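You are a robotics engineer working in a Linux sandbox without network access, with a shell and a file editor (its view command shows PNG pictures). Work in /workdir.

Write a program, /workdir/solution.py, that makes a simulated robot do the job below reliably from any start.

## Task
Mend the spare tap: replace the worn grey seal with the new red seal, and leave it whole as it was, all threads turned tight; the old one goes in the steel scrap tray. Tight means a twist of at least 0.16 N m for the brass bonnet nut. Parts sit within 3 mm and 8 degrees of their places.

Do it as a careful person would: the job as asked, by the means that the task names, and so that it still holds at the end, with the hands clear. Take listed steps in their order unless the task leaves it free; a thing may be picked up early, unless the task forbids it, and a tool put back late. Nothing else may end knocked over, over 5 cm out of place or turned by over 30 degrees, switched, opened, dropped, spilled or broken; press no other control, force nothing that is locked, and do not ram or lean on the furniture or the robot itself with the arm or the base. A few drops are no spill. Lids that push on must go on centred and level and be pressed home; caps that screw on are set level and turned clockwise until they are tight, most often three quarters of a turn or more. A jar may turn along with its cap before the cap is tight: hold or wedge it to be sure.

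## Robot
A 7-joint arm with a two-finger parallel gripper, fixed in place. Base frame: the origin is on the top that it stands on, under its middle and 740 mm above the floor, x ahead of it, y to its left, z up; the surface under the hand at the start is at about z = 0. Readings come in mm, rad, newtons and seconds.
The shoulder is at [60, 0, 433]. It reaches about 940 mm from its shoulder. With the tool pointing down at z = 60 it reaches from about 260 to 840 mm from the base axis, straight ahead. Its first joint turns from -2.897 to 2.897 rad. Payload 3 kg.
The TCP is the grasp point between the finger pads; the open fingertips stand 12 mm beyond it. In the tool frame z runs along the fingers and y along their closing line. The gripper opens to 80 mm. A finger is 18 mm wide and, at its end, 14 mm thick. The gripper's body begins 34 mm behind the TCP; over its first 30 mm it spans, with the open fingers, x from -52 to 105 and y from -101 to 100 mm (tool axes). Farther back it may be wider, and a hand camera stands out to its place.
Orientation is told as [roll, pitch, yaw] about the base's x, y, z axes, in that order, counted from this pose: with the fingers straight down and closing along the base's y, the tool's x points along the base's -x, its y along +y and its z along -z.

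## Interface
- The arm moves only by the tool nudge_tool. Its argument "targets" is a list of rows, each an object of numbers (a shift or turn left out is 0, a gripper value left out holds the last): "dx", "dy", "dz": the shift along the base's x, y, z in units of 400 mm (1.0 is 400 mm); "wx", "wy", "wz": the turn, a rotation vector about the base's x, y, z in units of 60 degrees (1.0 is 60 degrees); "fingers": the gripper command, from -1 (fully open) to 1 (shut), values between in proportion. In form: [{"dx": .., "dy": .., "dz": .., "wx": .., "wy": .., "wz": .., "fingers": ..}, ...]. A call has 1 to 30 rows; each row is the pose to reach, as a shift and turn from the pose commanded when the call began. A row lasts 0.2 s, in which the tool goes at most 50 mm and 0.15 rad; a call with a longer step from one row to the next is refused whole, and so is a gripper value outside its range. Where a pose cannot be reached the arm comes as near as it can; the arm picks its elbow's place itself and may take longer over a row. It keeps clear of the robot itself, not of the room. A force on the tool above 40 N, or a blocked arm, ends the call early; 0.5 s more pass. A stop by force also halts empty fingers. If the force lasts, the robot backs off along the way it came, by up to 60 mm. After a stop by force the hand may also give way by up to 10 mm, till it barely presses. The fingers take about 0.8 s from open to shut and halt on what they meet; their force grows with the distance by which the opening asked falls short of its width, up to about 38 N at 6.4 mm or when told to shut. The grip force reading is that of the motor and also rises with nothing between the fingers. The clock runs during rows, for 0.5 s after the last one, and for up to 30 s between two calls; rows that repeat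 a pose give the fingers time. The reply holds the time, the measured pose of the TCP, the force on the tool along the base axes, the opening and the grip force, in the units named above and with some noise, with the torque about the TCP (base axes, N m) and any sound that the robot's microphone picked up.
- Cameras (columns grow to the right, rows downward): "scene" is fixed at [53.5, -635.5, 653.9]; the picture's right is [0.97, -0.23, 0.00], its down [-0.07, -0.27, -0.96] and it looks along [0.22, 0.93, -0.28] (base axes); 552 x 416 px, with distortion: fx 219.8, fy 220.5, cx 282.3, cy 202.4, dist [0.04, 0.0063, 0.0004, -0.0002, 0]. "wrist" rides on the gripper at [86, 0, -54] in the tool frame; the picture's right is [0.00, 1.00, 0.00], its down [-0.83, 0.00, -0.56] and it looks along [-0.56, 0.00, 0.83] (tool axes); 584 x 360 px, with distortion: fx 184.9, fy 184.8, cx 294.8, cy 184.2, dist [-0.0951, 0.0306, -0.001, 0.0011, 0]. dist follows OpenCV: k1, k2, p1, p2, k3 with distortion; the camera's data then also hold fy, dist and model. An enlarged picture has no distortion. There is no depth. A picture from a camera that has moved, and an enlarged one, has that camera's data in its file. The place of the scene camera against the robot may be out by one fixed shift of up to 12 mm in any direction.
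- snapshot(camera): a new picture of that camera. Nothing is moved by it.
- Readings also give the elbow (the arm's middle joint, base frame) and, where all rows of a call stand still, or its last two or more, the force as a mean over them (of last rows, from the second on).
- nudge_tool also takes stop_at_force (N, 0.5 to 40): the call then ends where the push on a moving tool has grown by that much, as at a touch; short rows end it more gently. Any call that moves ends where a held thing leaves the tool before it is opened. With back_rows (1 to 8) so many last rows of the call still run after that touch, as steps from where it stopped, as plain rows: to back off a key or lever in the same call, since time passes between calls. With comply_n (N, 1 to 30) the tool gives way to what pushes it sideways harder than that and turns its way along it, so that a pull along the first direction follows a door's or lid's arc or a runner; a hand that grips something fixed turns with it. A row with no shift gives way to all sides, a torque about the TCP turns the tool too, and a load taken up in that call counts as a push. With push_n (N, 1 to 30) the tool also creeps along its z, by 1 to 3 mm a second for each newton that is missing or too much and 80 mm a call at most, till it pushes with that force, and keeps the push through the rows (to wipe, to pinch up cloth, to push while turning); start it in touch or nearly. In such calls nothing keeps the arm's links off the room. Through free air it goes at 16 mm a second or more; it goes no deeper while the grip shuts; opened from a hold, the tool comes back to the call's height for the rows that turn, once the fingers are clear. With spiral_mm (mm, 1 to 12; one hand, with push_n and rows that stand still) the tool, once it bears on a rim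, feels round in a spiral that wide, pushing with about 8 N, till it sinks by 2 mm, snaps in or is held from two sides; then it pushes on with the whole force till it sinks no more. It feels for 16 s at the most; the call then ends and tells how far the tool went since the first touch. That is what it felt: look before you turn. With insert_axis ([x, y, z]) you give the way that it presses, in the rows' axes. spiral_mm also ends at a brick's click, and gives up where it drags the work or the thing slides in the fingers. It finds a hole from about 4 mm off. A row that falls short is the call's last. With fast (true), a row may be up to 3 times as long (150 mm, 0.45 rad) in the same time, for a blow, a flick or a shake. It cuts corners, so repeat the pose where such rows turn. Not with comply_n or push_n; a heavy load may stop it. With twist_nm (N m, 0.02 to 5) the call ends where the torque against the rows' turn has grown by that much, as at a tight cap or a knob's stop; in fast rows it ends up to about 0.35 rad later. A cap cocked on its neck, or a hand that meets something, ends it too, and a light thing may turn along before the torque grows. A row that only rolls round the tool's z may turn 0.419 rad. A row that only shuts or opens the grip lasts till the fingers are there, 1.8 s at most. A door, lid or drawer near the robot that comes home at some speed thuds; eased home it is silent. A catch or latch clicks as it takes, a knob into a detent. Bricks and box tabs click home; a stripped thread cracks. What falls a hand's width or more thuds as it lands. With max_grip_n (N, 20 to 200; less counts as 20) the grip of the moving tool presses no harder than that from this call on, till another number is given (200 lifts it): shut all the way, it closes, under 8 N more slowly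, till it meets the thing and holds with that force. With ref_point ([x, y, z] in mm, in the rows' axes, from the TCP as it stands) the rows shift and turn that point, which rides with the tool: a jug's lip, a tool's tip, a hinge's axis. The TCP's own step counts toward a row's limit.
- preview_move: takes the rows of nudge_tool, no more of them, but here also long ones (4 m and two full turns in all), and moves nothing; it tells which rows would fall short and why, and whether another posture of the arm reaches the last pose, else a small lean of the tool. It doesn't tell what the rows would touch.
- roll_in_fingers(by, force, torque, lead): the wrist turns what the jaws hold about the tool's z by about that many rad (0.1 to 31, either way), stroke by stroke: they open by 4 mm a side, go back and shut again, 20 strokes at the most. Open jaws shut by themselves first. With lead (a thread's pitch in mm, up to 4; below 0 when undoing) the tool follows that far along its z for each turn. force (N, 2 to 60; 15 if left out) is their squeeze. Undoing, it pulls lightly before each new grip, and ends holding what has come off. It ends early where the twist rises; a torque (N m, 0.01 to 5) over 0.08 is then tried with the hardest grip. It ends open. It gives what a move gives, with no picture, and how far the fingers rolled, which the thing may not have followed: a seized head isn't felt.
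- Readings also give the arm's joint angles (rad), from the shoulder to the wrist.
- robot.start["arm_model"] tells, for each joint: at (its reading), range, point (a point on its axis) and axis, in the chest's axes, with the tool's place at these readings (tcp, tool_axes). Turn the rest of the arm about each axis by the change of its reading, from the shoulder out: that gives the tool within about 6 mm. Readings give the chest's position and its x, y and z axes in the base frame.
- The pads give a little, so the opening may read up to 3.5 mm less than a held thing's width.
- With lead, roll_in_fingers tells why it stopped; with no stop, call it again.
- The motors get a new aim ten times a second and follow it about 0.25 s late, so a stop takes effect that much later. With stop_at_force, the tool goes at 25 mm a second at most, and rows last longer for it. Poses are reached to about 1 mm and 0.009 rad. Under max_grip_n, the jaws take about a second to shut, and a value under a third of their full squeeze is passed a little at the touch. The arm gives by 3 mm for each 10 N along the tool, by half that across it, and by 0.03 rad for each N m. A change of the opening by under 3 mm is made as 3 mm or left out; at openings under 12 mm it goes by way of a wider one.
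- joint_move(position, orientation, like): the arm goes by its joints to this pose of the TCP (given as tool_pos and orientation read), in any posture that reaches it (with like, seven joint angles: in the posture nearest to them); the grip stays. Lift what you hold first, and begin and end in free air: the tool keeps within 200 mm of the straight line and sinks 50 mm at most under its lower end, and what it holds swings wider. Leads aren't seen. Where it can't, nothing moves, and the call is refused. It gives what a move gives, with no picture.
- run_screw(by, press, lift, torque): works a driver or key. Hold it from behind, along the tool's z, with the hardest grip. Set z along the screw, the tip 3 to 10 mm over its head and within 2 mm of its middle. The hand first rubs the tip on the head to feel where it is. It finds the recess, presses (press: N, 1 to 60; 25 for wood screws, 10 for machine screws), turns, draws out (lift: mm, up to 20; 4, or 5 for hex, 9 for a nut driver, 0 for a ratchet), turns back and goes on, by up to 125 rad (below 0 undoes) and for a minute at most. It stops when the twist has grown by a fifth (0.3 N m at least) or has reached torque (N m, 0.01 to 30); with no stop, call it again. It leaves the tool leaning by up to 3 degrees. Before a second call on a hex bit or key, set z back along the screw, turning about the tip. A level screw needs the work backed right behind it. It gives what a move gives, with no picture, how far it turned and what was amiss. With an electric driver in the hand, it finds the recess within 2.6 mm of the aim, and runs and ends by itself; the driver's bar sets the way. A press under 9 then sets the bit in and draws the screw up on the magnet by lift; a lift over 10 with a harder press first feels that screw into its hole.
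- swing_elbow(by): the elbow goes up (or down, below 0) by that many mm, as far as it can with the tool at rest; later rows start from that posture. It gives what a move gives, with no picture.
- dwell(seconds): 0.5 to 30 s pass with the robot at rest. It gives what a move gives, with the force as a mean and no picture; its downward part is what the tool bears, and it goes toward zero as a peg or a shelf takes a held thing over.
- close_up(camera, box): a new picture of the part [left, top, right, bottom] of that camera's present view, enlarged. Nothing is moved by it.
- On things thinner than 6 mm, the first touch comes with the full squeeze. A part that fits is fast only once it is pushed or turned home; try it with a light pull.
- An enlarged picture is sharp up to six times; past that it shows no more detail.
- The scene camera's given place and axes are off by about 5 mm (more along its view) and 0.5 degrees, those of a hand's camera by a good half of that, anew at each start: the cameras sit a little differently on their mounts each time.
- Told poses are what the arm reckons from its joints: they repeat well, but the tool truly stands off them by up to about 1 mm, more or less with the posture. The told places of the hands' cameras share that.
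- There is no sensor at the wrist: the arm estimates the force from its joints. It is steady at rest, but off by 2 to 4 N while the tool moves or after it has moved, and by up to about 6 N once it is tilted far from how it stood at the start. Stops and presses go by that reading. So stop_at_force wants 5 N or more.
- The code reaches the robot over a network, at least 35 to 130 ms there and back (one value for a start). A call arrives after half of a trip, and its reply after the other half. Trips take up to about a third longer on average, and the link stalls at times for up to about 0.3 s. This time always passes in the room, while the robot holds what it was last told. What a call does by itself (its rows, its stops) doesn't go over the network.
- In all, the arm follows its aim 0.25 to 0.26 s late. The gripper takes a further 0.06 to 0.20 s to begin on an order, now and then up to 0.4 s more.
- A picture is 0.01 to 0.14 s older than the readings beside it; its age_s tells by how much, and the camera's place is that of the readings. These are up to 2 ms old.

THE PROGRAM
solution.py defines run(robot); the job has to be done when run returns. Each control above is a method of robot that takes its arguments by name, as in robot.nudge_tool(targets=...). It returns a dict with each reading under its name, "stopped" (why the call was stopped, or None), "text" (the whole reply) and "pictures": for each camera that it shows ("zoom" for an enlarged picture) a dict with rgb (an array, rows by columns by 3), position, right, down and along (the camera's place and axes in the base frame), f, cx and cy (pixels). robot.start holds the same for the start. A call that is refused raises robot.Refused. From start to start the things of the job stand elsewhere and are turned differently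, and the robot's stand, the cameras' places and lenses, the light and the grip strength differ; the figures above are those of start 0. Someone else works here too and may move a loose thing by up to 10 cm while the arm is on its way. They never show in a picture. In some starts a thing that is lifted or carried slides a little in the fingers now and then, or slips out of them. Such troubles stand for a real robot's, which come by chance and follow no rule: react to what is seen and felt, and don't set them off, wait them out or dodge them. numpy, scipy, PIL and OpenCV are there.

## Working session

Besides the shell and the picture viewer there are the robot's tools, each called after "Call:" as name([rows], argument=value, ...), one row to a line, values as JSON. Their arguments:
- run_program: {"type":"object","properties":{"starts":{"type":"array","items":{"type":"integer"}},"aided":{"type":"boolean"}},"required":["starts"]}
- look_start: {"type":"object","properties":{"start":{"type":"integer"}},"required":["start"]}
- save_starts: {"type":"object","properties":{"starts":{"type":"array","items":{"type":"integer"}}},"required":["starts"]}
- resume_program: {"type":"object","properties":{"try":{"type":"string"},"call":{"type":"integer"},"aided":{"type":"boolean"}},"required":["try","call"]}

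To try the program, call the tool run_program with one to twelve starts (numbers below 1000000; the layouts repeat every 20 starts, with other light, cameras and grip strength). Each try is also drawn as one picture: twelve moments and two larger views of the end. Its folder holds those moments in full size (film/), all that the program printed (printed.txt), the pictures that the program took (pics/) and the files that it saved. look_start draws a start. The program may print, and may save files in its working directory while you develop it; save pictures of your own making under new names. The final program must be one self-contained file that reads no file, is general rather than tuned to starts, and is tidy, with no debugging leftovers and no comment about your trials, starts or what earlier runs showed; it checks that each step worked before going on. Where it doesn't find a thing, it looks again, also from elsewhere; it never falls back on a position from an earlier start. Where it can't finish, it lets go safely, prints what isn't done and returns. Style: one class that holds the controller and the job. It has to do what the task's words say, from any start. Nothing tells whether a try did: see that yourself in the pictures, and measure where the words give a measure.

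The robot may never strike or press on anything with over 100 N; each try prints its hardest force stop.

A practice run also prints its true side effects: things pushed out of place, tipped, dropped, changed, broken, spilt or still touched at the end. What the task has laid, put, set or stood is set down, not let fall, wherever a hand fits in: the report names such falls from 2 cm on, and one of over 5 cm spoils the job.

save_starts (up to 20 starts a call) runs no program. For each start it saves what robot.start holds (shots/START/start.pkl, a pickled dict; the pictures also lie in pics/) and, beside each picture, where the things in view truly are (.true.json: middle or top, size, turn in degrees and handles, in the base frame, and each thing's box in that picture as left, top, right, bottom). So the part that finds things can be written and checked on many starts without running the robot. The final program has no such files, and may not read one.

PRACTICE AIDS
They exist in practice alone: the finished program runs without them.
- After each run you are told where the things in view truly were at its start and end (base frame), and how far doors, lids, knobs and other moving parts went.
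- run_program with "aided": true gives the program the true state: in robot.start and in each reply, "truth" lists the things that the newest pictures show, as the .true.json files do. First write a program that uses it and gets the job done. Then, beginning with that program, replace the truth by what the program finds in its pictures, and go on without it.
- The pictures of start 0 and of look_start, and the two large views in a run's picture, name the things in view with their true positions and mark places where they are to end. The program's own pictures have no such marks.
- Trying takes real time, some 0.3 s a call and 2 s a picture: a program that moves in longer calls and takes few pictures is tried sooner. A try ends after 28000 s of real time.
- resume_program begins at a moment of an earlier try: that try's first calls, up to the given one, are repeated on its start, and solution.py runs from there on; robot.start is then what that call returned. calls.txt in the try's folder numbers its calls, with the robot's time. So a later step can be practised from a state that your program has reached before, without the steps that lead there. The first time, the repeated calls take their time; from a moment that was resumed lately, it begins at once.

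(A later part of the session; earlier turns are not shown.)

```bash
cd /workdir && sed -n 1,420p dev/main.py
```

```text
"""Mend the spare tap: strip it, change the seal and build it up again.

Lengths are in mm and angles in rad. Poses are 4 x 4 frames in the base frame.
The hand's frame lies at the TCP, with z up the fingers, y along their closing
line and x pointing away from the wrist camera. A part's frame lies in the
middle of its underside, with x along the spout once the part is on the tap.
"""

from types import SimpleNamespace

import cv2
import numpy as np
from numpy.linalg import inv, norm
from scipy.ndimage import gaussian_filter1d
from scipy.optimize import least_squares
from scipy.spatial import ConvexHull
from scipy.spatial.transform import Rotation


def frame(position=(0, 0, 0), yaw=0.0, pitch=0.0):
    pose = np.eye(4)
    pose[:3, :3] = Rotation.from_euler("ZY", [yaw, pitch]).as_matrix()
    pose[:3, 3] = position
    return pose


def twisted(pose, shift=(0, 0, 0), turn=(0, 0, 0), pivot=None):
    """The pose turned by a rotation vector about a point, then shifted."""
    pivot = pose[:3, 3] if pivot is None else pivot
    motion = np.eye(4)
    motion[:3, :3] = Rotation.from_rotvec(turn).as_matrix()
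    motion[:3, 3] = shift + pivot - motion[:3, :3] @ pivot
    return motion @ pose


def raised(pose, height):
    return frame((0, 0, height)) @ pose


def apply(pose, points):
    return np.asarray(points, float) @ pose[:3, :3].T + pose[:3, 3]


def turn_between(first, second):
    return Rotation.from_matrix(second[:3, :3] @ first[:3, :3].T).as_rotvec()


def yaw_of(pose):
    return np.arctan2(pose[1, 0] - pose[0, 1], pose[0, 0] + pose[1, 1])


def tilt_of(pose):
    return np.arccos(np.clip(pose[2, 2], -1, 1))


def wrap(angle):
    return (angle + np.pi) % (2 * np.pi) - np.pi


def circle(radius, z, count=48):
    angles = np.linspace(0, 2 * np.pi, count, endpoint=False)
    return np.c_[radius * np.cos(angles), radius * np.sin(angles), np.full(count, z)]


def lattice(xs, ys, zs):
    return np.stack(np.meshgrid(xs, ys, zs, indexing="ij"), -1).reshape(-1, 3).astype(float)


def solid(colour, points):
    """A convex piece of one colour, given by its corners."""
    planes = np.unique(ConvexHull(points).equations.round(6), axis=0)
    return SimpleNamespace(colour=colour, points=np.asarray(points, float), planes=planes)


def lathed(colour, *profile):
    return solid(colour, np.vstack([circle(radius, z) for radius, z in profile]))


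def block(colour, xs, ys, zs):
    return solid(colour, lattice(xs, ys, zs))


def part(seat, grasp, pieces, keyed=False, opening=None, squeeze=0):
    """seat: height of its underside on the tap; grasp: height of the TCP over that."""
    radius = pieces[0].points[:, 0].max()
    return SimpleNamespace(
        seat=seat, grasp=grasp, pieces=pieces, keyed=keyed, squeeze=squeeze, radius=radius,
        opening=opening or 2 * radius + 22, height=max(p.points[:, 2].max() for p in pieces))


SEAL_PROFILE = (13.4, 0), (13.8, 0.4), (13.8, 8.6), (13.4, 9)
PARTS = {
    "handle": part(153, 14, [
        lathed("black", (18, 0), (18, 21), (17.2, 23), (15, 24)),
        block("black", (10, 80), (-6, 6), (15, 22))], keyed=True),
    "shroud": part(67, 70, [lathed("black", (26.5, 0), (26.5, 76), (24, 81), (20, 83))]),
    "nut": part(79, 56, [lathed("brass", (21.9, 0), (21.9, 61.5), (21.2, 62.3))]),
    "cartridge": part(101, 34, [
        lathed("blue", (13.6, 0), (13.6, 35), (12.5, 36)),
        lathed("blue", (8.5, 35), (8.5, 41)),
        block("brass", (-4.4, 4.4), (-4.4, 4.4), (41, 65.5)),
        block("white", (-18, -13), (-2, 2), (1, 24))], keyed=True),
    "old seal": part(92, 13, [lathed("grey", *SEAL_PROFILE)], opening=36),
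    "new seal": part(92, 13, [lathed("red", *SEAL_PROFILE)], opening=37, squeeze=25.5),
}
TAP_BODY = [
    lathed("black", (26.5, 22), (26.5, 67)),
    solid("black", [(x, y, z + dz) for x, z in ((20, 48), (132, 116)) for y in (-10, 10)
                    for dz in (-12, 12)]),
    lathed("brass", (22.5, 67), (22.5, 79)),
    lathed("brass", (18.5, 79), (18.5, 92)),
    lathed("brass", (5.5, 92), (5.5, 111)),
    block("brass", (-18, -14.3), (-5, 5), (92, 110)),
]
DOTS = np.array([[-4, -5, 177.5], [-4, 5, 177.5]])
FINGERTIP = 12.5
TIGHT = 0.4
SHOULDER = np.array([60.0, 0.0, 433.0])
WRIST_MIDDLE = -0.785


class TapRepair:
    """The controller and the job.

    A LookupError means that a part is not where it was thought to be, and leads
    to a search and another attempt. A RuntimeError ends the job.
    """

    def __init__(self, robot):
        self.robot = robot
        self.read(robot.start)
        self.aim = self.hand.copy()
        self.mount_error = np.zeros(6)
        wrist = self.view(robot.start["pictures"]["wrist"])
        self.lens = SimpleNamespace(**vars(wrist))
        self.lens.eye = apply(inv(self.hand), wrist.eye)
        self.lens.axes = wrist.axes @ self.hand[:3, :3]
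        self.tap = self.tray = self.leaflet = self.heading = None
        self.places = {}
        self.held = self.grip = None
        self.nut_undone = False

    # ------------------------------------------------------------------ moving

    def read(self, reply):
        self.reply = reply
        self.stopped = reply.get("stopped") or ""
        self.hand = np.eye(4)
        self.hand[:3, :3] = Rotation.from_euler("xyz", reply["orientation"]).as_matrix()
        self.hand[:3, 3] = reply["tool_pos"]
        return reply

    def moved(self, reply, goal):
        """Takes in the reply to a move and keeps track of the commanded pose."""
        self.read(reply)
        self.aim = self.hand.copy()
        if goal is not None and not self.stopped:
            kept = abs(goal[:3, 3] - self.hand[:3, 3]) < 1.3
            self.aim[:3, 3] = np.where(kept, goal[:3, 3], self.hand[:3, 3])
            if norm(turn_between(goal, self.hand)) < 0.02:
                self.aim[:3, :3] = goal[:3, :3]
        if self.held and ("left the tool" in self.stopped
                          or reply["width"] < 2 * PARTS[self.held].radius - 6):
            raise LookupError(f"the {self.held} slipped")

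    def nudge(self, poses, opening=None, **options):
        rows = []
        for pose in poses:
            step = np.r_[(pose[:3, 3] - self.aim[:3, 3]) / 400, turn_between(self.aim, pose) * 3 / np.pi]
            rows.append(dict(zip(("dx", "dy", "dz", "wx", "wy", "wz"), step.tolist())))
            if opening is not None:
                rows[-1]["fingers"] = float(np.clip(1 - opening / 40, -1, 1))
        self.moved(self.robot.nudge_tool(targets=rows, **options), poses[-1])

    def slide(self, goal, step=30, turn=None, **options):
        """Goes straight to a pose; False if something stopped the hand on the way."""
        shift = goal[:3, 3] - self.aim[:3, 3]
        turn = turn_between(self.aim, goal) if turn is None else turn
        count = int(max(norm(shift) / step, norm(turn) / 0.1)) + 1
        poses = [twisted(self.aim, shift * k / count, turn * k / count) for k in range(1, count + 1)]
        for first in range(0, count, 25):
            self.nudge(poses[first:first + 25], **options)
            if self.stopped or norm(self.hand[:3, 3] - poses[first:first + 25][-1][:3, 3]) > 15:
                return False
        return True

    def go(self, goal, **options):
        """Goes straight to a pose through free air."""
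        for _ in range(2):
            if not self.slide(goal, **options):
                raise RuntimeError("the hand was held up on its way")
            if norm(self.aim[:3, 3] - goal[:3, 3]) < 0.1:
                return

    def rise(self, height):
        self.go(raised(self.aim, height), step=15)

    def fingers(self, opening):
        self.nudge([self.aim], opening)

    def lower(self, goal, beyond=3.0):
        """Comes down on a pose at which contact is expected, and stops at the touch."""
        if self.aim[2, 3] > goal[2, 3] + 3:
            if not self.slide(raised(goal, 2.5), step=2.5, stop_at_force=8):
                return
        self.slide(raised(goal, -beyond), step=0.6, stop_at_force=6)

    def press(self, force, rows=8, **options):
        self.nudge([self.aim] * rows, push_n=force, **options)

    def roll(self, by, **options):
        self.moved(self.robot.roll_in_fingers(by=by, lead=float(np.copysign(2, by)), force=30, **options), None)
        return self.stopped

    def turn_back(self):
        """Brings the hand over the tap back to its working heading, the way round that the wrist can go."""
        goal = self.upright([*self.tap[:2, 3], self.hand[2, 3]], self.heading)
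        way = self.reply["joint angles"][6] - self.posture(goal)[6]
        way += wrap(self.heading - yaw_of(self.aim) - way)
        self.slide(goal, turn=np.array([0, 0, way]))
        self.go(goal)

    @staticmethod
    def bearing(position):
        """Azimuth and distance from the arm's first axis."""
        x, y = np.asarray(position)[:2] - SHOULDER[:2]
        return np.arctan2(y, x), np.hypot(x, y)

    def wrist_swing(self, position, heading):
        """How far the last joint stands from the middle of its range."""
        return wrap(self.bearing(position)[0] - heading - WRIST_MIDDLE)

    def posture(self, hand):
        """Joint angles for a pose with the whole arm in one upright plane, or None."""
        upper_arm, forearm, hand_length, hand_offset = 326.6, 392.8, 207.0, 88.0
        azimuth, distance = self.bearing(hand[:3, 3])
        lean = np.arctan2(hand[0, 2] * np.cos(azimuth) + hand[1, 2] * np.sin(azimuth), hand[2, 2])
        out = distance + hand_length * np.sin(lean) - hand_offset * np.cos(lean)
        up = hand[2, 3] - SHOULDER[2] + hand_length * np.cos(lean) + hand_offset * np.sin(lean)
        span = np.hypot(out, up)
        if not 225 < span < 708:
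            return None
        elbow = np.pi + 0.467 - np.arccos((upper_arm**2 + forearm**2 - span**2) / (2 * upper_arm * forearm))
        shoulder = np.arctan2(out, up) - 0.255 - np.arccos(
            (upper_arm**2 + span**2 - forearm**2) / (2 * upper_arm * span))
        wrist = np.pi - shoulder - elbow + lean
        if wrist < -0.52 or abs(shoulder) > 1.68:
            return None
        swing = self.wrist_swing(hand[:3, 3], yaw_of(hand))
        return [azimuth, shoulder, 0.0, elbow, 0.0, wrist, WRIST_MIDDLE + swing]

    def upright(self, position, heading):
        """The pose nearest to fingers down that the arm can take at a place."""
        azimuth = self.bearing(position)[0]
        across = np.array([-np.sin(azimuth), np.cos(azimuth), 0])
        for lean in sorted(np.arange(-8, 15) * 0.05, key=abs):
            hand = twisted(frame(position, heading), turn=across * lean)
            if self.posture(hand):
                return hand
        raise RuntimeError("a place is out of the arm's reach")

    def jump(self, goal):
        """Goes to a nearby pose by the joints, which keeps the elbow up."""
        angles = Rotation.from_matrix(goal[:3, :3]).as_euler("xyz")
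        try:
            self.moved(self.robot.joint_move(
                position=goal[:3, 3].tolist(), orientation=angles.tolist(),
                like=[float(angle) for angle in self.posture(goal)]), goal)
        except self.robot.Refused:
            self.moved(self.robot.swing_elbow(by=300), None)
            way = self.reply["joint angles"][6] - self.posture(goal)[6]
            way += wrap(yaw_of(goal) - yaw_of(self.aim) - way)
            self.slide(goal, turn=np.array([0, 0, way]))
            self.go(goal)
        if self.stopped:
            raise RuntimeError("the arm was held up on its way")

    def travel(self, goal, opening=None):
        """Goes up as far as needed, across and down to a pose in free air."""
        ends = np.array([[*self.bearing(pose[:3, 3]), self.wrist_swing(pose[:3, 3], yaw_of(pose))]
                         for pose in (self.aim, goal)])
        legs = int(norm(goal[:2, 3] - self.aim[:2, 3]) / 160) + 1
        obstacles = self.obstacles()
        for z in np.arange(max(self.aim[2, 3], goal[2, 3]), 520, 8):
            path = [self.upright([SHOULDER[0] + distance * np.cos(azimuth), distance * np.sin(azimuth), z],
                                 azimuth - swing - WRIST_MIDDLE)
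                    for azimuth, distance, swing in np.linspace(*ends, 16 * legs + 1)]
            width = max(self.reply["width"], opening or 0)
            if all(self.clearance(obstacles, pose, width, self.held) > 11 for pose in path):
                break
        if z > self.aim[2, 3] + 1:
            self.go(path[0])
        for pose in path[16::16]:
            self.jump(pose)
        if opening is not None or not np.allclose(self.aim, goal, atol=0.01):
            self.go(goal, opening=opening)

    # ----------------------------------------------------------- keeping clear

    def on_tap(self, name):
        place = self.places.get(name)
        return place is not None and place[2, 3] > 50 and norm(place[:2, 3] - self.tap[:2, 3]) < 15

    def obstacles(self, without=()):
        """Points on the tops of all that stands on the table."""
        points = [lattice(np.linspace(-200, 150, 24), np.linspace(-130, 210, 24), [100]),
                  circle(95, 480) + [SHOULDER[0], 0, 0]]
        if self.tap is not None:
            spout = np.linspace([30, 0, 68], [135, 0, 128], 10)
            points += [apply(self.tap, np.vstack([
                circle(27, 79, 16), circle(16, 111, 12), spout + [0, 10, 0], spout - [0, 10, 0],
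                apply(frame(yaw=-0.35), lattice(np.linspace(-68, 68, 12), np.linspace(-36, 36, 7), [22]))]))]
        if self.leaflet is not None:
            heights = np.linspace(0, 265, 16)
            points += [apply(self.leaflet, lattice(np.linspace(-215, 215, 30), [depth], [height]))
                       for height in heights for depth in (height * 0.364, 193 - height * 0.364)]
        if self.tray is not None and "tray" not in without:
            points += [apply(self.tray, lattice(np.linspace(-55, 55, 10), np.linspace(-45, 45, 8), [22]))]
        for name, place in self.places.items():
            if name not in without:
                for piece in PARTS[name].pieces:
                    corners = piece.points[::4] if len(piece.points) > 8 else piece.points
                    middle = piece.points.mean(0)
                    points += [apply(place, corners), apply(place, (corners + middle) / 2)]
        return np.vstack(points)

    def clearance(self, obstacles, hand, width, carried=None):
        """Distance between the hand, with what it carries, and the obstacles."""
        x, y, z = apply(inv(hand), obstacles).T
        boxes = [(-10, 10, width / 2 + 15, -FINGERTIP), (-14, 14, width / 2 + 28, 8),
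                 (-14, 14, width / 2 + 50, 20), (-36, 36, 102, 34), (-107, 54, 26, 34)]
        if carried:
            grip = self.grip if carried == self.held else frame((0, 0, -PARTS[carried].grasp))
            corners = apply(grip, np.vstack([piece.points for piece in PARTS[carried].pieces]))
            boxes.append((corners[:, 0].min(), corners[:, 0].max(), abs(corners[:, 1]).max(), corners[:, 2].min()))
        nearest = np.inf
        for back, front, side, bottom in boxes:
            gaps = np.array([np.maximum(back - x, x - front), abs(y) - side, bottom - z])
            nearest = min(nearest, (norm(np.maximum(gaps, 0), axis=0) + np.minimum(gaps.max(0), 0)).min())
        return nearest

    def roomiest(self, position, headings, width, without, carried=None):
        """The hand's pose at a place, with the heading that has most room and suits the wrist."""
        obstacles = self.obstacles(without)
        choices = []
        for heading, cost in headings:
            swing = abs(self.wrist_swing(position, heading))
            if swing < 2.72:
                hand = self.upright(position, heading)
                room = self.clearance(obstacles, hand, width, carried)
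                choices.append((cost + 8 * max(0, swing - 1.8) - min(room, 30), room, hand))
        return min(choices, key=lambda choice: choice[0])

    def parking_pose(self, name):
        """The hand's pose for standing a part on the bare table, near the tap and out of the way."""
        spec = PARTS[name]
        spots = []
        for spot in apply(self.tap, np.vstack([circle(radius, 0, 40) for radius in range(110, 291, 20)])):
            distance = self.bearing(spot)[1]
            if not 330 < distance < 690:
                continue
            cost = 0.3 * norm(spot - self.tap[:3, 3]) + 0.5 * max(0, 380 - distance)
            cost += 4 * max(0, 110 - self.table_margin(spot))
            cost += max(0, 150 - norm(spot - self.tray[:3, 3]))
            cost += max(0, 220 + apply(inv(self.leaflet), spot)[1])
            for other, place in self.places.items():
                if not self.on_tap(other):
                    cost += max(0, (150 if other == "new seal" else 110) - norm(spot - place[:3, 3]))
            spots.append((cost, spot))
        headings = [(self.heading + turn, abs(turn)) for turn in np.arange(-3, 3.1, 0.3)]
        best = None
        for cost, spot in sorted(spots, key=lambda entry: entry[0]):
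            if best and cost - 180 > best[0]:
                break
            extra, room, hand = self.roomiest(spot + [0, 0, spec.grasp], headings, spec.opening, (), name)
            if room > 8 and (best is None or cost + 6 * extra < best[0]):
                best = cost + 6 * extra, hand
        if best is None:
            raise RuntimeError(f"there is no room to put the {name} down")
        return best[1]

    # ------------------------------------------------------------------ seeing

    def view(self, picture, on_wrist=True):
        """A picture with its camera, put right for the error of the wrist camera's mount."""
        view = SimpleNamespace(
            rgb=picture["rgb"], eye=np.array(picture["position"], float), hand=self.hand,
            axes=np.array([picture["right"], picture["down"], picture["along"]], float),
            focal=np.array([picture["f"], picture.get("fy", picture["f"])], float),
            middle=np.array([picture["cx"], picture["cy"]], float),
            distortion=picture.get("dist"), width=self.reply["width"], maps={})
        return self.remounted(view, self.mount_error) if on_wrist else view

    @staticmethod
    def remounted(view, error):
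        axes = view.hand[:3, :3]
        turn = Rotation.from_rotvec(axes @ error[3:] / 200).as_matrix()
        return SimpleNamespace(**{**vars(view), "eye": view.eye + axes @ error[:3], "axes": view.axes @ turn.T})

    def snapshot(self, camera="wrist"):
        return self.view(self.robot.snapshot(camera=camera)["pictures"][camera], camera == "wrist")

    def close_up(self, points):
        """An enlarged picture from the wrist that takes in these points."""
        size = np.array(self.lens.rgb.shape[1::-1], float)
        pixels = self.project(self.remounted(self.lens_at(self.hand), self.mount_error), points)
        low, high = np.clip([pixels.min(0), pixels.max(0)], 0, size)
        span = size * np.clip(((high - low) / size).max(), 1 / 6, 1)
        corner = np.clip((low + high - span) / 2, 0, size - span)
        reply = self.robot.close_up(camera="wrist", box=[int(v) for v in (*corner, *(corner + span))])
        return self.view(reply["pictures"]["zoom"])

    def lens_at(self, hand):
        return SimpleNamespace(**{**vars(self.lens), "hand": hand, "eye": apply(hand, self.lens.eye),
                                  "axes": self.lens.axes @ hand[:3, :3].T})

    @staticmethod
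    def project(view, points):
        local = (np.asarray(points, float) - view.eye) @ view.axes.T
        depth = np.maximum(local[..., 2], 1.0)
```

```bash
cd /workdir && sed -n 420,869p dev/main.py
```

```text
        depth = np.maximum(local[..., 2], 1.0)
        x, y = local[..., 0] / depth, local[..., 1] / depth
        if view.distortion is not None:
            k1, k2, p1, p2, k3 = view.distortion
            square = np.minimum(x * x + y * y, 9)
            radial = 1 + square * (k1 + square * (k2 + square * k3))
            x, y = (x * radial + 2 * p1 * x * y + p2 * (square + 2 * x * x),
                    y * radial + 2 * p2 * x * y + p1 * (square + 2 * y * y))
        return np.stack([x, y], -1) * view.focal + view.middle

    @staticmethod
    def sample(image, pixels, outside=None):
        pixels = pixels.astype(np.float32)
        border = cv2.BORDER_REPLICATE if outside is None else cv2.BORDER_CONSTANT
        return cv2.remap(image, pixels[..., 0], pixels[..., 1], cv2.INTER_LINEAR,
                         borderMode=border, borderValue=(outside or 0,) * 4)

    @staticmethod
    def likeness(view, colour):
        """A map that is high where the picture has this colour."""
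        if colour not in view.maps:
            red, green, blue = cv2.split(cv2.GaussianBlur(view.rgb.astype(np.float32), (0, 0), 1.0))
            total = red + green + blue + 30
            if colour in ("black", "grey"):
                view.maps[colour] = -0.4 * np.log(np.maximum(np.maximum(red, green), blue) + 20)
            else:
                view.maps[colour] = {"brass": 0.7 * (red + green - 2 * blue), "blue": blue - red,
                                     "white": red - blue, "red": red - green}[colour] / total
        return view.maps[colour]

    def outline(self, view, pieces, pose, others):
        """For each piece its colour, visible points of its outline and their normals in the picture."""
        for piece in pieces:
            pixels = self.project(view, apply(pose, piece.points))
            ring = ConvexHull(pixels, qhull_options="QJ").vertices
            sides = pixels[np.roll(ring, -1)] - pixels[ring]
            lengths = norm(sides, axis=1) + 1e-9
            run = np.r_[0, np.cumsum(lengths)]
            stations = np.arange(0.5, run[-1], max(4, run[-1] / 200))
            side = np.searchsorted(run, stations) - 1
            share = ((stations - run[side]) / lengths[side])[:, None]
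            points = piece.points[ring[side]] * (1 - share) + piece.points[np.roll(ring, -1)[side]] * share
            normals = sides[side][:, ::-1] * [1, -1] / lengths[side, None]
            visible = np.ones(len(points), bool)
            backed = np.zeros(len(points), bool)
            for other, place in [(p, pose) for p in pieces if p is not piece] + others:
                eye = apply(inv(place), view.eye)
                slope = (apply(inv(place) @ pose, points) - eye) @ other.planes[:, :3].T
                crossing = (0.6 - other.planes[:, 3] - other.planes[:, :3] @ eye) / np.where(slope == 0, 1e-9, slope)
                enters = np.where(slope < 0, crossing, -9).max(1)
                hit = enters < np.where(slope >= 0, crossing, 9).min(1)
                visible &= ~(hit & ((enters < 1) | (other.colour == piece.colour)))
                backed |= hit & (other.colour == "blue")
            if piece.colour == "white":
                visible &= backed
            inside = self.project(view, apply(pose, points))
            visible &= ((inside > 4) & (inside < np.array(view.rgb.shape[1::-1]) - 5)).all(1)
            if visible.any():
                yield piece.colour, points[visible], normals[visible]

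    def edges(self, view, pieces, pose, others, reach):
        """Outline points, their normals, the nearest edges of the right colour and how clear these are."""
        steps = np.arange(-reach - 3, reach + 4)
        found = []
        for colour, points, normals in self.outline(view, pieces, pose, others):
            points = apply(pose, points)
            pixels = self.project(view, points)
            profiles = self.sample(self.likeness(view, colour), pixels[:, None] + normals[:, None] * steps[:, None])
            fall = -gaussian_filter1d(profiles, 1.3, axis=1, order=1)
            merit = np.minimum(fall, 0.04 + 0.1 * fall) * np.exp(-0.5 * (steps / reach) ** 2)
            best = merit[:, 1:-1].argmax(1) + 1
            before, peak, after = (fall[np.arange(len(best)), best + k] for k in (-1, 0, 1))
            offset = steps[best] + np.clip(0.5 * (before - after) / np.minimum(before - 2 * peak + after, -1e-9), -1, 1)
            found.append((points, normals, pixels + normals * offset[:, None], np.clip(peak / 0.01 - 0.5, 0, 1)))
        return [np.concatenate(column) for column in zip(*found)]

    def fit(self, view, name, pose, freedom, reaches=(5, 3, 2, 1.2, 0.8, 0.8)):
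        """Moves a part's model onto its edges in a picture.

        freedom lists the shifts (0 to 2) and turns (3 to 5) allowed, along the hand's axes.
        Gives the pose and the share of the outline that lies on an edge.
        """
        pieces = PARTS[name].pieces
        others = [(piece, self.tap) for piece in TAP_BODY]
        others += [(piece, place) for other, place in self.places.items()
                   if other != name for piece in PARTS[other].pieces
                   if not self.on_tap(other) or PARTS[other].seat < PARTS[name].seat and other != "cartridge"]
        half = view.width / 2
        for side in (-1, 1):
            corners = [(x, side * (half + y), z) for x in (-9, 9)
                       for y, z in ((0, -FINGERTIP), (14, -FINGERTIP), (0, 14), (22, 14))]
            others.append((solid("black", corners), view.hand))
        axes = view.hand[:3, :3] if name == self.held else frame(yaw=yaw_of(view.hand))[:3, :3]
        modes = np.kron(np.diag([1, 1 / 30]), axes.T)[list(freedom)]
        for reach in reaches:
            centre = apply(pose, pieces[0].points.mean(0))
            scale = view.focal[0] / max((centre - view.eye) @ view.axes[2], 20)
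            found = self.edges(view, pieces, pose, others, max(2, int(reach * scale)))
            if not found or len(found[0]) < 12:
                return pose, 0.0
            points, normals, targets, clarity = found
            pixels = self.project(view, points)
            misses = ((targets - pixels) * normals).sum(1) / scale
            slopes = np.stack([
                ((self.project(view, points + 0.1 * (mode[:3] + np.cross(mode[3:], points - centre))) - pixels)
                 * normals).sum(1) / (0.1 * scale) for mode in modes], 1)
            change = np.zeros(len(modes))
            for spread in (1, 0.6, 0.4, 0.3, 0.25):
                weights = clarity / (1 + ((misses - slopes @ change) / (spread * reach)) ** 2) ** 2
                change = np.linalg.solve((slopes.T * weights) @ slopes + 0.05 * np.eye(len(modes)),
                                         (slopes.T * weights) @ misses)
            motion = change @ modes
            pose = twisted(pose, motion[:3], motion[3:], centre)
        return pose, float(np.mean((abs(misses - slopes @ change) < max(0.6, 1 / scale)) & (clarity > 0.3)))

    def close_up_of(self, name, pose, margin=8):
        corners = apply(pose, np.vstack([piece.points for piece in PARTS[name].pieces]))
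        return self.close_up(np.vstack([corners + margin * way for way in (*np.eye(3), *-np.eye(3))]))

    def measure(self, name):
        """Looks closely at a resting part and puts its place right."""
        guess = self.places[name]
        view = self.close_up_of(name, guess)
        pose, match = self.fit(view, name, guess, (0, 1, 2, 5) if PARTS[name].keyed else (0, 1, 2))
        if match < 0.6:
            raise LookupError(f"the {name} is not where it was")
        return pose

    def look_in_hand(self):
        """Measures how the held part sits between the fingers."""
        name = self.held
        view = self.close_up_of(name, self.hand @ self.grip)
        freedom = (0, 1, 2, 4, 5) if PARTS[name].keyed else (0, 1, 2, 4)
        pose, match = self.fit(view, name, view.hand @ self.grip, freedom)
        if match < 0.6:
            raise LookupError(f"the {name} is not in the hand")
        self.grip = inv(view.hand) @ pose

    def find_dots(self, view, centre, leeway):
        """Pixels of the blue and the red dot on the handle, or None."""
        red, green, blue = cv2.split(cv2.GaussianBlur(view.rgb.astype(np.float32), (0, 0), 1.0))
        scale = view.focal[0] / ((centre - view.eye) @ view.axes[2])
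        radius = 2.2 * scale
        rows, columns = np.indices(red.shape)
        around = self.project(view, centre)
        dots = []
        for tint in (blue - red, red - green):
            blobs = cv2.GaussianBlur(tint, (0, 0), 0.6 * radius) - cv2.GaussianBlur(tint, (0, 0), 1.8 * radius)
            blobs[np.hypot(columns - around[0], rows - around[1]) > leeway * scale] = 0
            row, column = np.unravel_index(blobs.argmax(), blobs.shape)
            distance = np.hypot(columns - column, rows - row) / radius
            ground = np.median(tint[(distance > 1.5) & (distance < 2.2)])
            contrast = np.median(tint[distance < 0.4]) - ground
            if contrast < 6:
                return None
            weights = (np.clip((tint - ground) / contrast, 0.25, 0.75) - 0.25) * (distance < 1.5)
            dots.append([(weights * columns).sum() / weights.sum(), (weights * rows).sum() / weights.sum()])
            around, leeway = dots[0], 13
        return np.array(dots)

    def calibrate(self, sightings):
        """Finds the tap's pose and the error of the camera's mount from the dots as seen from all sides."""
        def misses(x):
            dots = apply(frame([x[6], x[7], 0], x[8]), DOTS)
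            rows = [x[:6] * [0.02, 0.02, 0.02, 0.06, 0.06, 0.06]]
            for view, pixels in sightings:
                view = self.remounted(view, x[:6])
                rows.append(((self.project(view, dots) - pixels) * norm(dots[0] - view.eye) / view.focal).ravel())
            return np.concatenate(rows)

        starts = [np.r_[np.zeros(6), self.tap[:2, 3], yaw] for yaw in (0, 2.1, 4.2)]
        best = min((least_squares(misses, x, loss="soft_l1", f_scale=0.3) for x in starts), key=lambda r: r.cost)
        if np.median(abs(best.fun)) > 0.5:
            raise RuntimeError("the tap could not be measured")
        self.mount_error = best.x[:6]
        self.tap = frame([best.x[6], best.x[7], 0], best.x[8])

    # ----------------------------------------------------------------- the job

    def survey(self):
        """Finds the tap, measures it from all sides and maps what stands round it."""
        centre = self.find_tap()
        self.tap = frame([*centre, 0])
        azimuth = self.bearing(centre)[0]
        swings = [2.35, 0.8, -0.8, -2.35]
        if self.wrist_swing(self.aim[:3, 3], yaw_of(self.aim)) < 0:
            swings.reverse()
        views, sightings = [], []
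        top = np.r_[centre, DOTS[0, 2]]
        for z, swing in zip([350] * 4 + [255, 205] * 2, swings + swings[::-1]):
            hand = self.upright([*centre, z], azimuth - swing - WRIST_MIDDLE)
            if views:
                self.jump(hand)
            else:
                self.travel(hand, 80)
            if z == 350:
                views.append(self.snapshot())
            view = self.close_up(top + circle(25, 0))
            dots = self.find_dots(view, top, 20)
            if dots is not None:
                sightings.append((view, dots))
        if len(sightings) < 6:
            raise RuntimeError("the tap could not be measured")
        self.calibrate(sightings)
        self.places = {name: raised(self.tap, spec.seat) for name, spec in PARTS.items() if name != "new seal"}
        self.map_table([self.remounted(view, self.mount_error) for view in views])
        spout = yaw_of(self.tap)
        self.heading = min(spout + np.linspace(-0.5, 0.5, 11), key=lambda heading: abs(heading - spout) + 3 * max(
            0, abs(self.wrist_swing(centre, heading)) - 2.2))

    def grasp_pose(self, name):
        """The hand's pose for gripping a part where it is now."""
        spec, place = PARTS[name], self.places[name]
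        if self.on_tap(name):
            return self.upright([*self.tap[:2, 3], place[2, 3] + spec.grasp], self.heading)
        position = apply(place, [0, 0, spec.grasp])
        if spec.keyed:
            spout = yaw_of(self.tap)
            offset = wrap(self.heading - spout)
            headings = [(yaw_of(place) + turn, 10 * abs(turn - offset)) for turn in np.linspace(-0.5, 0.5, 11)
                        if abs(self.wrist_swing(self.tap[:3, 3], spout + turn)) < 2.72]
        else:
            usual = self.heading + (yaw_of(place) - yaw_of(self.tap)) * (name == "shroud")
            headings = [(usual + turn, 2 * abs(turn)) for turn in np.arange(-3.1, 3.2, 0.1)]
        _, room, hand = self.roomiest(position, headings, spec.opening, [name])
        if room < 0:
            raise RuntimeError(f"there is no room for the hand at the {name}")
        return hand

    def over(self, name, hand):
        """The pose from which the hand sees a part that it would grip at this pose."""
        spec = PARTS[name]
        return self.upright(hand[:3, 3] + [0, 0, spec.height - spec.grasp + 36
                                           + 26 * (name in ("nut", "shroud") and self.on_tap(name))], yaw_of(hand))

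    def reach_for(self, name):
        """Looks at a part and brings the open fingers round it."""
        spec = PARTS[name]
        for _ in range(3):
            self.travel(self.over(name, self.grasp_pose(name)), spec.opening)
            before, self.places[name] = self.places[name], self.measure(name)
            if norm(before[:2, 3] - self.places[name][:2, 3]) < 5:
                break
        hand = self.grasp_pose(name)
        self.travel(self.over(name, hand))
        if name.endswith("seal"):
            floor = spec.seat if self.on_tap(name) else 0
            self.lower(raised(hand, floor + FINGERTIP - hand[2, 3]), beyond=4)
            if self.hand[2, 3] > floor + FINGERTIP + 4:
                raise LookupError(f"the fingers met something over the {name}")
            self.slide(raised(hand, self.hand[2, 3] + 1.3 - hand[2, 3]))
        elif not self.slide(hand, step=5, stop_at_force=10) and self.hand[2, 3] > hand[2, 3] + 3:
            raise LookupError(f"the fingers met something over the {name}")

    def close_on(self, name):
        spec = PARTS[name]
        if spec.squeeze:
            self.fingers(spec.squeeze + 3.5)
        self.fingers(spec.squeeze)
        if self.reply["width"] < 2 * spec.radius - 6:
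            raise LookupError(f"the fingers missed the {name}")
        self.held, self.grip = name, inv(self.hand) @ self.places.pop(name)

    def pick(self, name):
        """Takes a part from the tap or the table and checks how it sits in the hand."""
        if self.held == name:
            return
        self.reach_for(name)
        from_tap = self.on_tap(name)
        if name == "nut" and not self.nut_undone:
            self.unscrew()
        else:
            self.close_on(name)
        if from_tap:
            goal = raised(self.aim, 20)
            if not any(self.slide(goal, step=2) for _ in range(3)):
                raise RuntimeError(f"the {name} does not come off")
            self.go(raised(self.aim, max(0, self.tap_top() + 12 - self.underside())), step=15)
        else:
            self.rise(14)
        self.look_in_hand()

    def unscrew(self):
        for _ in range(10):
            if "come off" in self.roll(-2 * np.pi):
                self.nut_undone = True
                self.places["nut"] = frame([*self.tap[:2, 3], self.hand[2, 3] - PARTS["nut"].grasp], yaw_of(self.hand))
                self.close_on("nut")
                self.rise(6)
                self.turn_back()
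                return
            self.turn_back()
        raise RuntimeError("the nut does not come undone")

    def tap_top(self):
        return max([111] + [place[2, 3] + PARTS[name].height for name, place in self.places.items()
                            if self.on_tap(name)])

    def underside(self):
        """Height of the held part's underside."""
        return (self.hand @ self.grip)[2, 3]

    def carrying_to(self, position, heading, yaw=None):
        """The hand's pose that has the held part upright at a place, and a keyed one at this yaw."""
        level = frame(yaw=heading + yaw_of(self.grip) if yaw is None else yaw)
        if tilt_of(self.grip) < 0.025:
            hand = frame(yaw=yaw_of(level) - yaw_of(self.grip))
        else:
            hand = level @ inv(self.grip)
        hand[:3, 3] = position - hand[:3, :3] @ self.grip[:3, 3]
        return hand

    def release(self):
        """Lets the held part go and rises to where it can be seen."""
        name, pose = self.held, self.hand @ self.grip
        self.held = None
        self.places[name] = frame(pose[:3, 3], yaw_of(pose))
        self.fingers(PARTS[name].opening)
        self.go(self.over(name, frame(pose[:3, 3] + [0, 0, PARTS[name].grasp], yaw_of(self.aim))), step=15)

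    def park(self, name):
        """Stands the held part on the table."""
        hand = self.parking_pose(name)
        spot = np.r_[hand[:2, 3], 0]
        self.travel(raised(self.carrying_to(spot, yaw_of(hand)), 14))
        self.look_in_hand()
        self.lower(self.carrying_to(spot, yaw_of(hand)), beyond=5)
        self.release()
        self.places[name] = self.measure(name)

    def take_off(self, name):
        if self.held or self.on_tap(name):
            self.pick(name)
            self.park(name)

    def scrap(self, name):
        """Takes the old seal off its post and lays it in the tray."""
        if not self.held and self.in_tray(name):
            return
        self.pick(name)
        for _ in range(4):
            headings = [(self.heading + turn, abs(turn)) for turn in np.arange(-3.1, 3.2, 0.1)]
            spots = apply(self.tray, lattice([-16, 0, 16], [-8, 0, 8], [4 + FINGERTIP]))
            choices = [self.roomiest(spot, headings, PARTS[name].opening, ["tray"]) for spot in spots]
            _, _, hand = min(choices, key=lambda choice: choice[0] + 40 * tilt_of(choice[2])
                             + 0.3 * norm(choice[2][:2, 3] - self.tray[:2, 3]))
            self.travel(self.upright(hand[:3, 3] + [0, 0, 45], yaw_of(hand)))
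            before = self.tray
            self.find_tray()
            if norm(before[:2, 3] - self.tray[:2, 3]) < 8:
                break
        self.look_in_hand()
        self.lower(raised(hand, max(0, 4 - (hand @ self.grip)[2, 3])), beyond=6)
        self.rise(1.5)
        self.release()
        self.places[name][2, 3] = 4
        self.places[name] = self.measure(name)
        if not self.in_tray(name):
            raise LookupError("the old seal is not in the tray")

    def in_tray(self, name):
        return (abs(apply(inv(self.tray), self.places[name][:3, 3])) < [45, 35, 15]).all()

    def put_on(self, name):
        """Fetches a part, sets it on the tap and drives it home."""
        spec = PARTS[name]
        self.pick(name)
        yaw = yaw_of(self.tap) if spec.keyed else None
        hover = np.r_[self.tap[:2, 3], self.tap_top() + 12]
        self.travel(self.carrying_to(hover, self.heading, yaw))
        self.look_in_hand()
        self.go(self.carrying_to(hover, self.heading, yaw))
        rest = spec.seat + {"new seal": 16, "nut": 6, "shroud": 1.5}.get(name, 0)
        self.lower(self.carrying_to(np.r_[self.tap[:2, 3], rest], self.heading, yaw))
        if name != "new seal":
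            self.press(8)
        if self.underside() > rest + 3.5:
            raise RuntimeError(f"the {name} does not go on")
        if name == "nut":
            self.tighten()
        elif name == "new seal":
            self.press_seal_home()
        else:
            for force in {"shroud": (14, 22, 30), "handle": (14, 20), "cartridge": ()}[name]:
                self.press(force, rows=5)
                if "snap" in self.reply["text"]:
                    break
            self.release()
        self.places[name] = raised(self.tap, spec.seat)
        self.travel(self.over(name, self.grasp_pose(name)))
        height = self.measure(name)[2, 3]
        if abs(height - spec.seat) > 2.5:
            raise RuntimeError(f"the {name} is not home")

    def press_seal_home(self):
        self.release()
        self.fingers(16)
        self.lower(self.upright([*self.tap[:2, 3], self.places["new seal"][2, 3] + 9 + FINGERTIP], self.heading))
        for force in (20, 26, 30, 30):
            self.press(force, rows=12)
            if self.hand[2, 3] < 101 + FINGERTIP + 1:
                break
        self.go(self.upright([*self.tap[:2, 3], 140], self.heading), step=10)

    def tighten(self):
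        self.held = None
        for _ in range(8):
            tight = "torque asked for" in self.roll(2 * np.pi, torque=TIGHT)
            self.turn_back()
            if tight:
                self.go(self.upright([*self.tap[:2, 3], 200], self.heading), step=15)
                return
        raise RuntimeError("the nut does not come tight")

    def recover(self, name):
        """Finds out where a part has got to."""
        if self.held:
            self.places[name] = self.hand @ self.grip
            self.held = None
        self.fingers(PARTS[name].opening)
        self.rise(40)
        self.find_part(name)

    def attempt(self, step, name):
        for _ in range(6):
            try:
                return step(name)
            except LookupError as trouble:
                print(f"{trouble}; looking for it")
                self.recover(name)
        raise RuntimeError(f"the {name} could not be handled")

    def run(self):
        steps = [(self.take_off, name) for name in ("handle", "shroud", "nut", "cartridge")]
        steps += [(self.scrap, "old seal")]
        steps += [(self.put_on, name) for name in ("new seal", "cartridge", "nut", "shroud", "handle")]
        try:
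            self.survey()
            while steps:
                self.attempt(*steps[0])
                steps.pop(0)
            self.rise(80)
            print("The tap is mended.")
        except (RuntimeError, self.robot.Refused) as trouble:
            print(f"Stopped: {trouble}. Not done:",
                  ", ".join(f"{step.__name__.replace('_', ' ')} the {name}" for step, name in steps))


def run(robot):
    TapRepair(robot).run()
```

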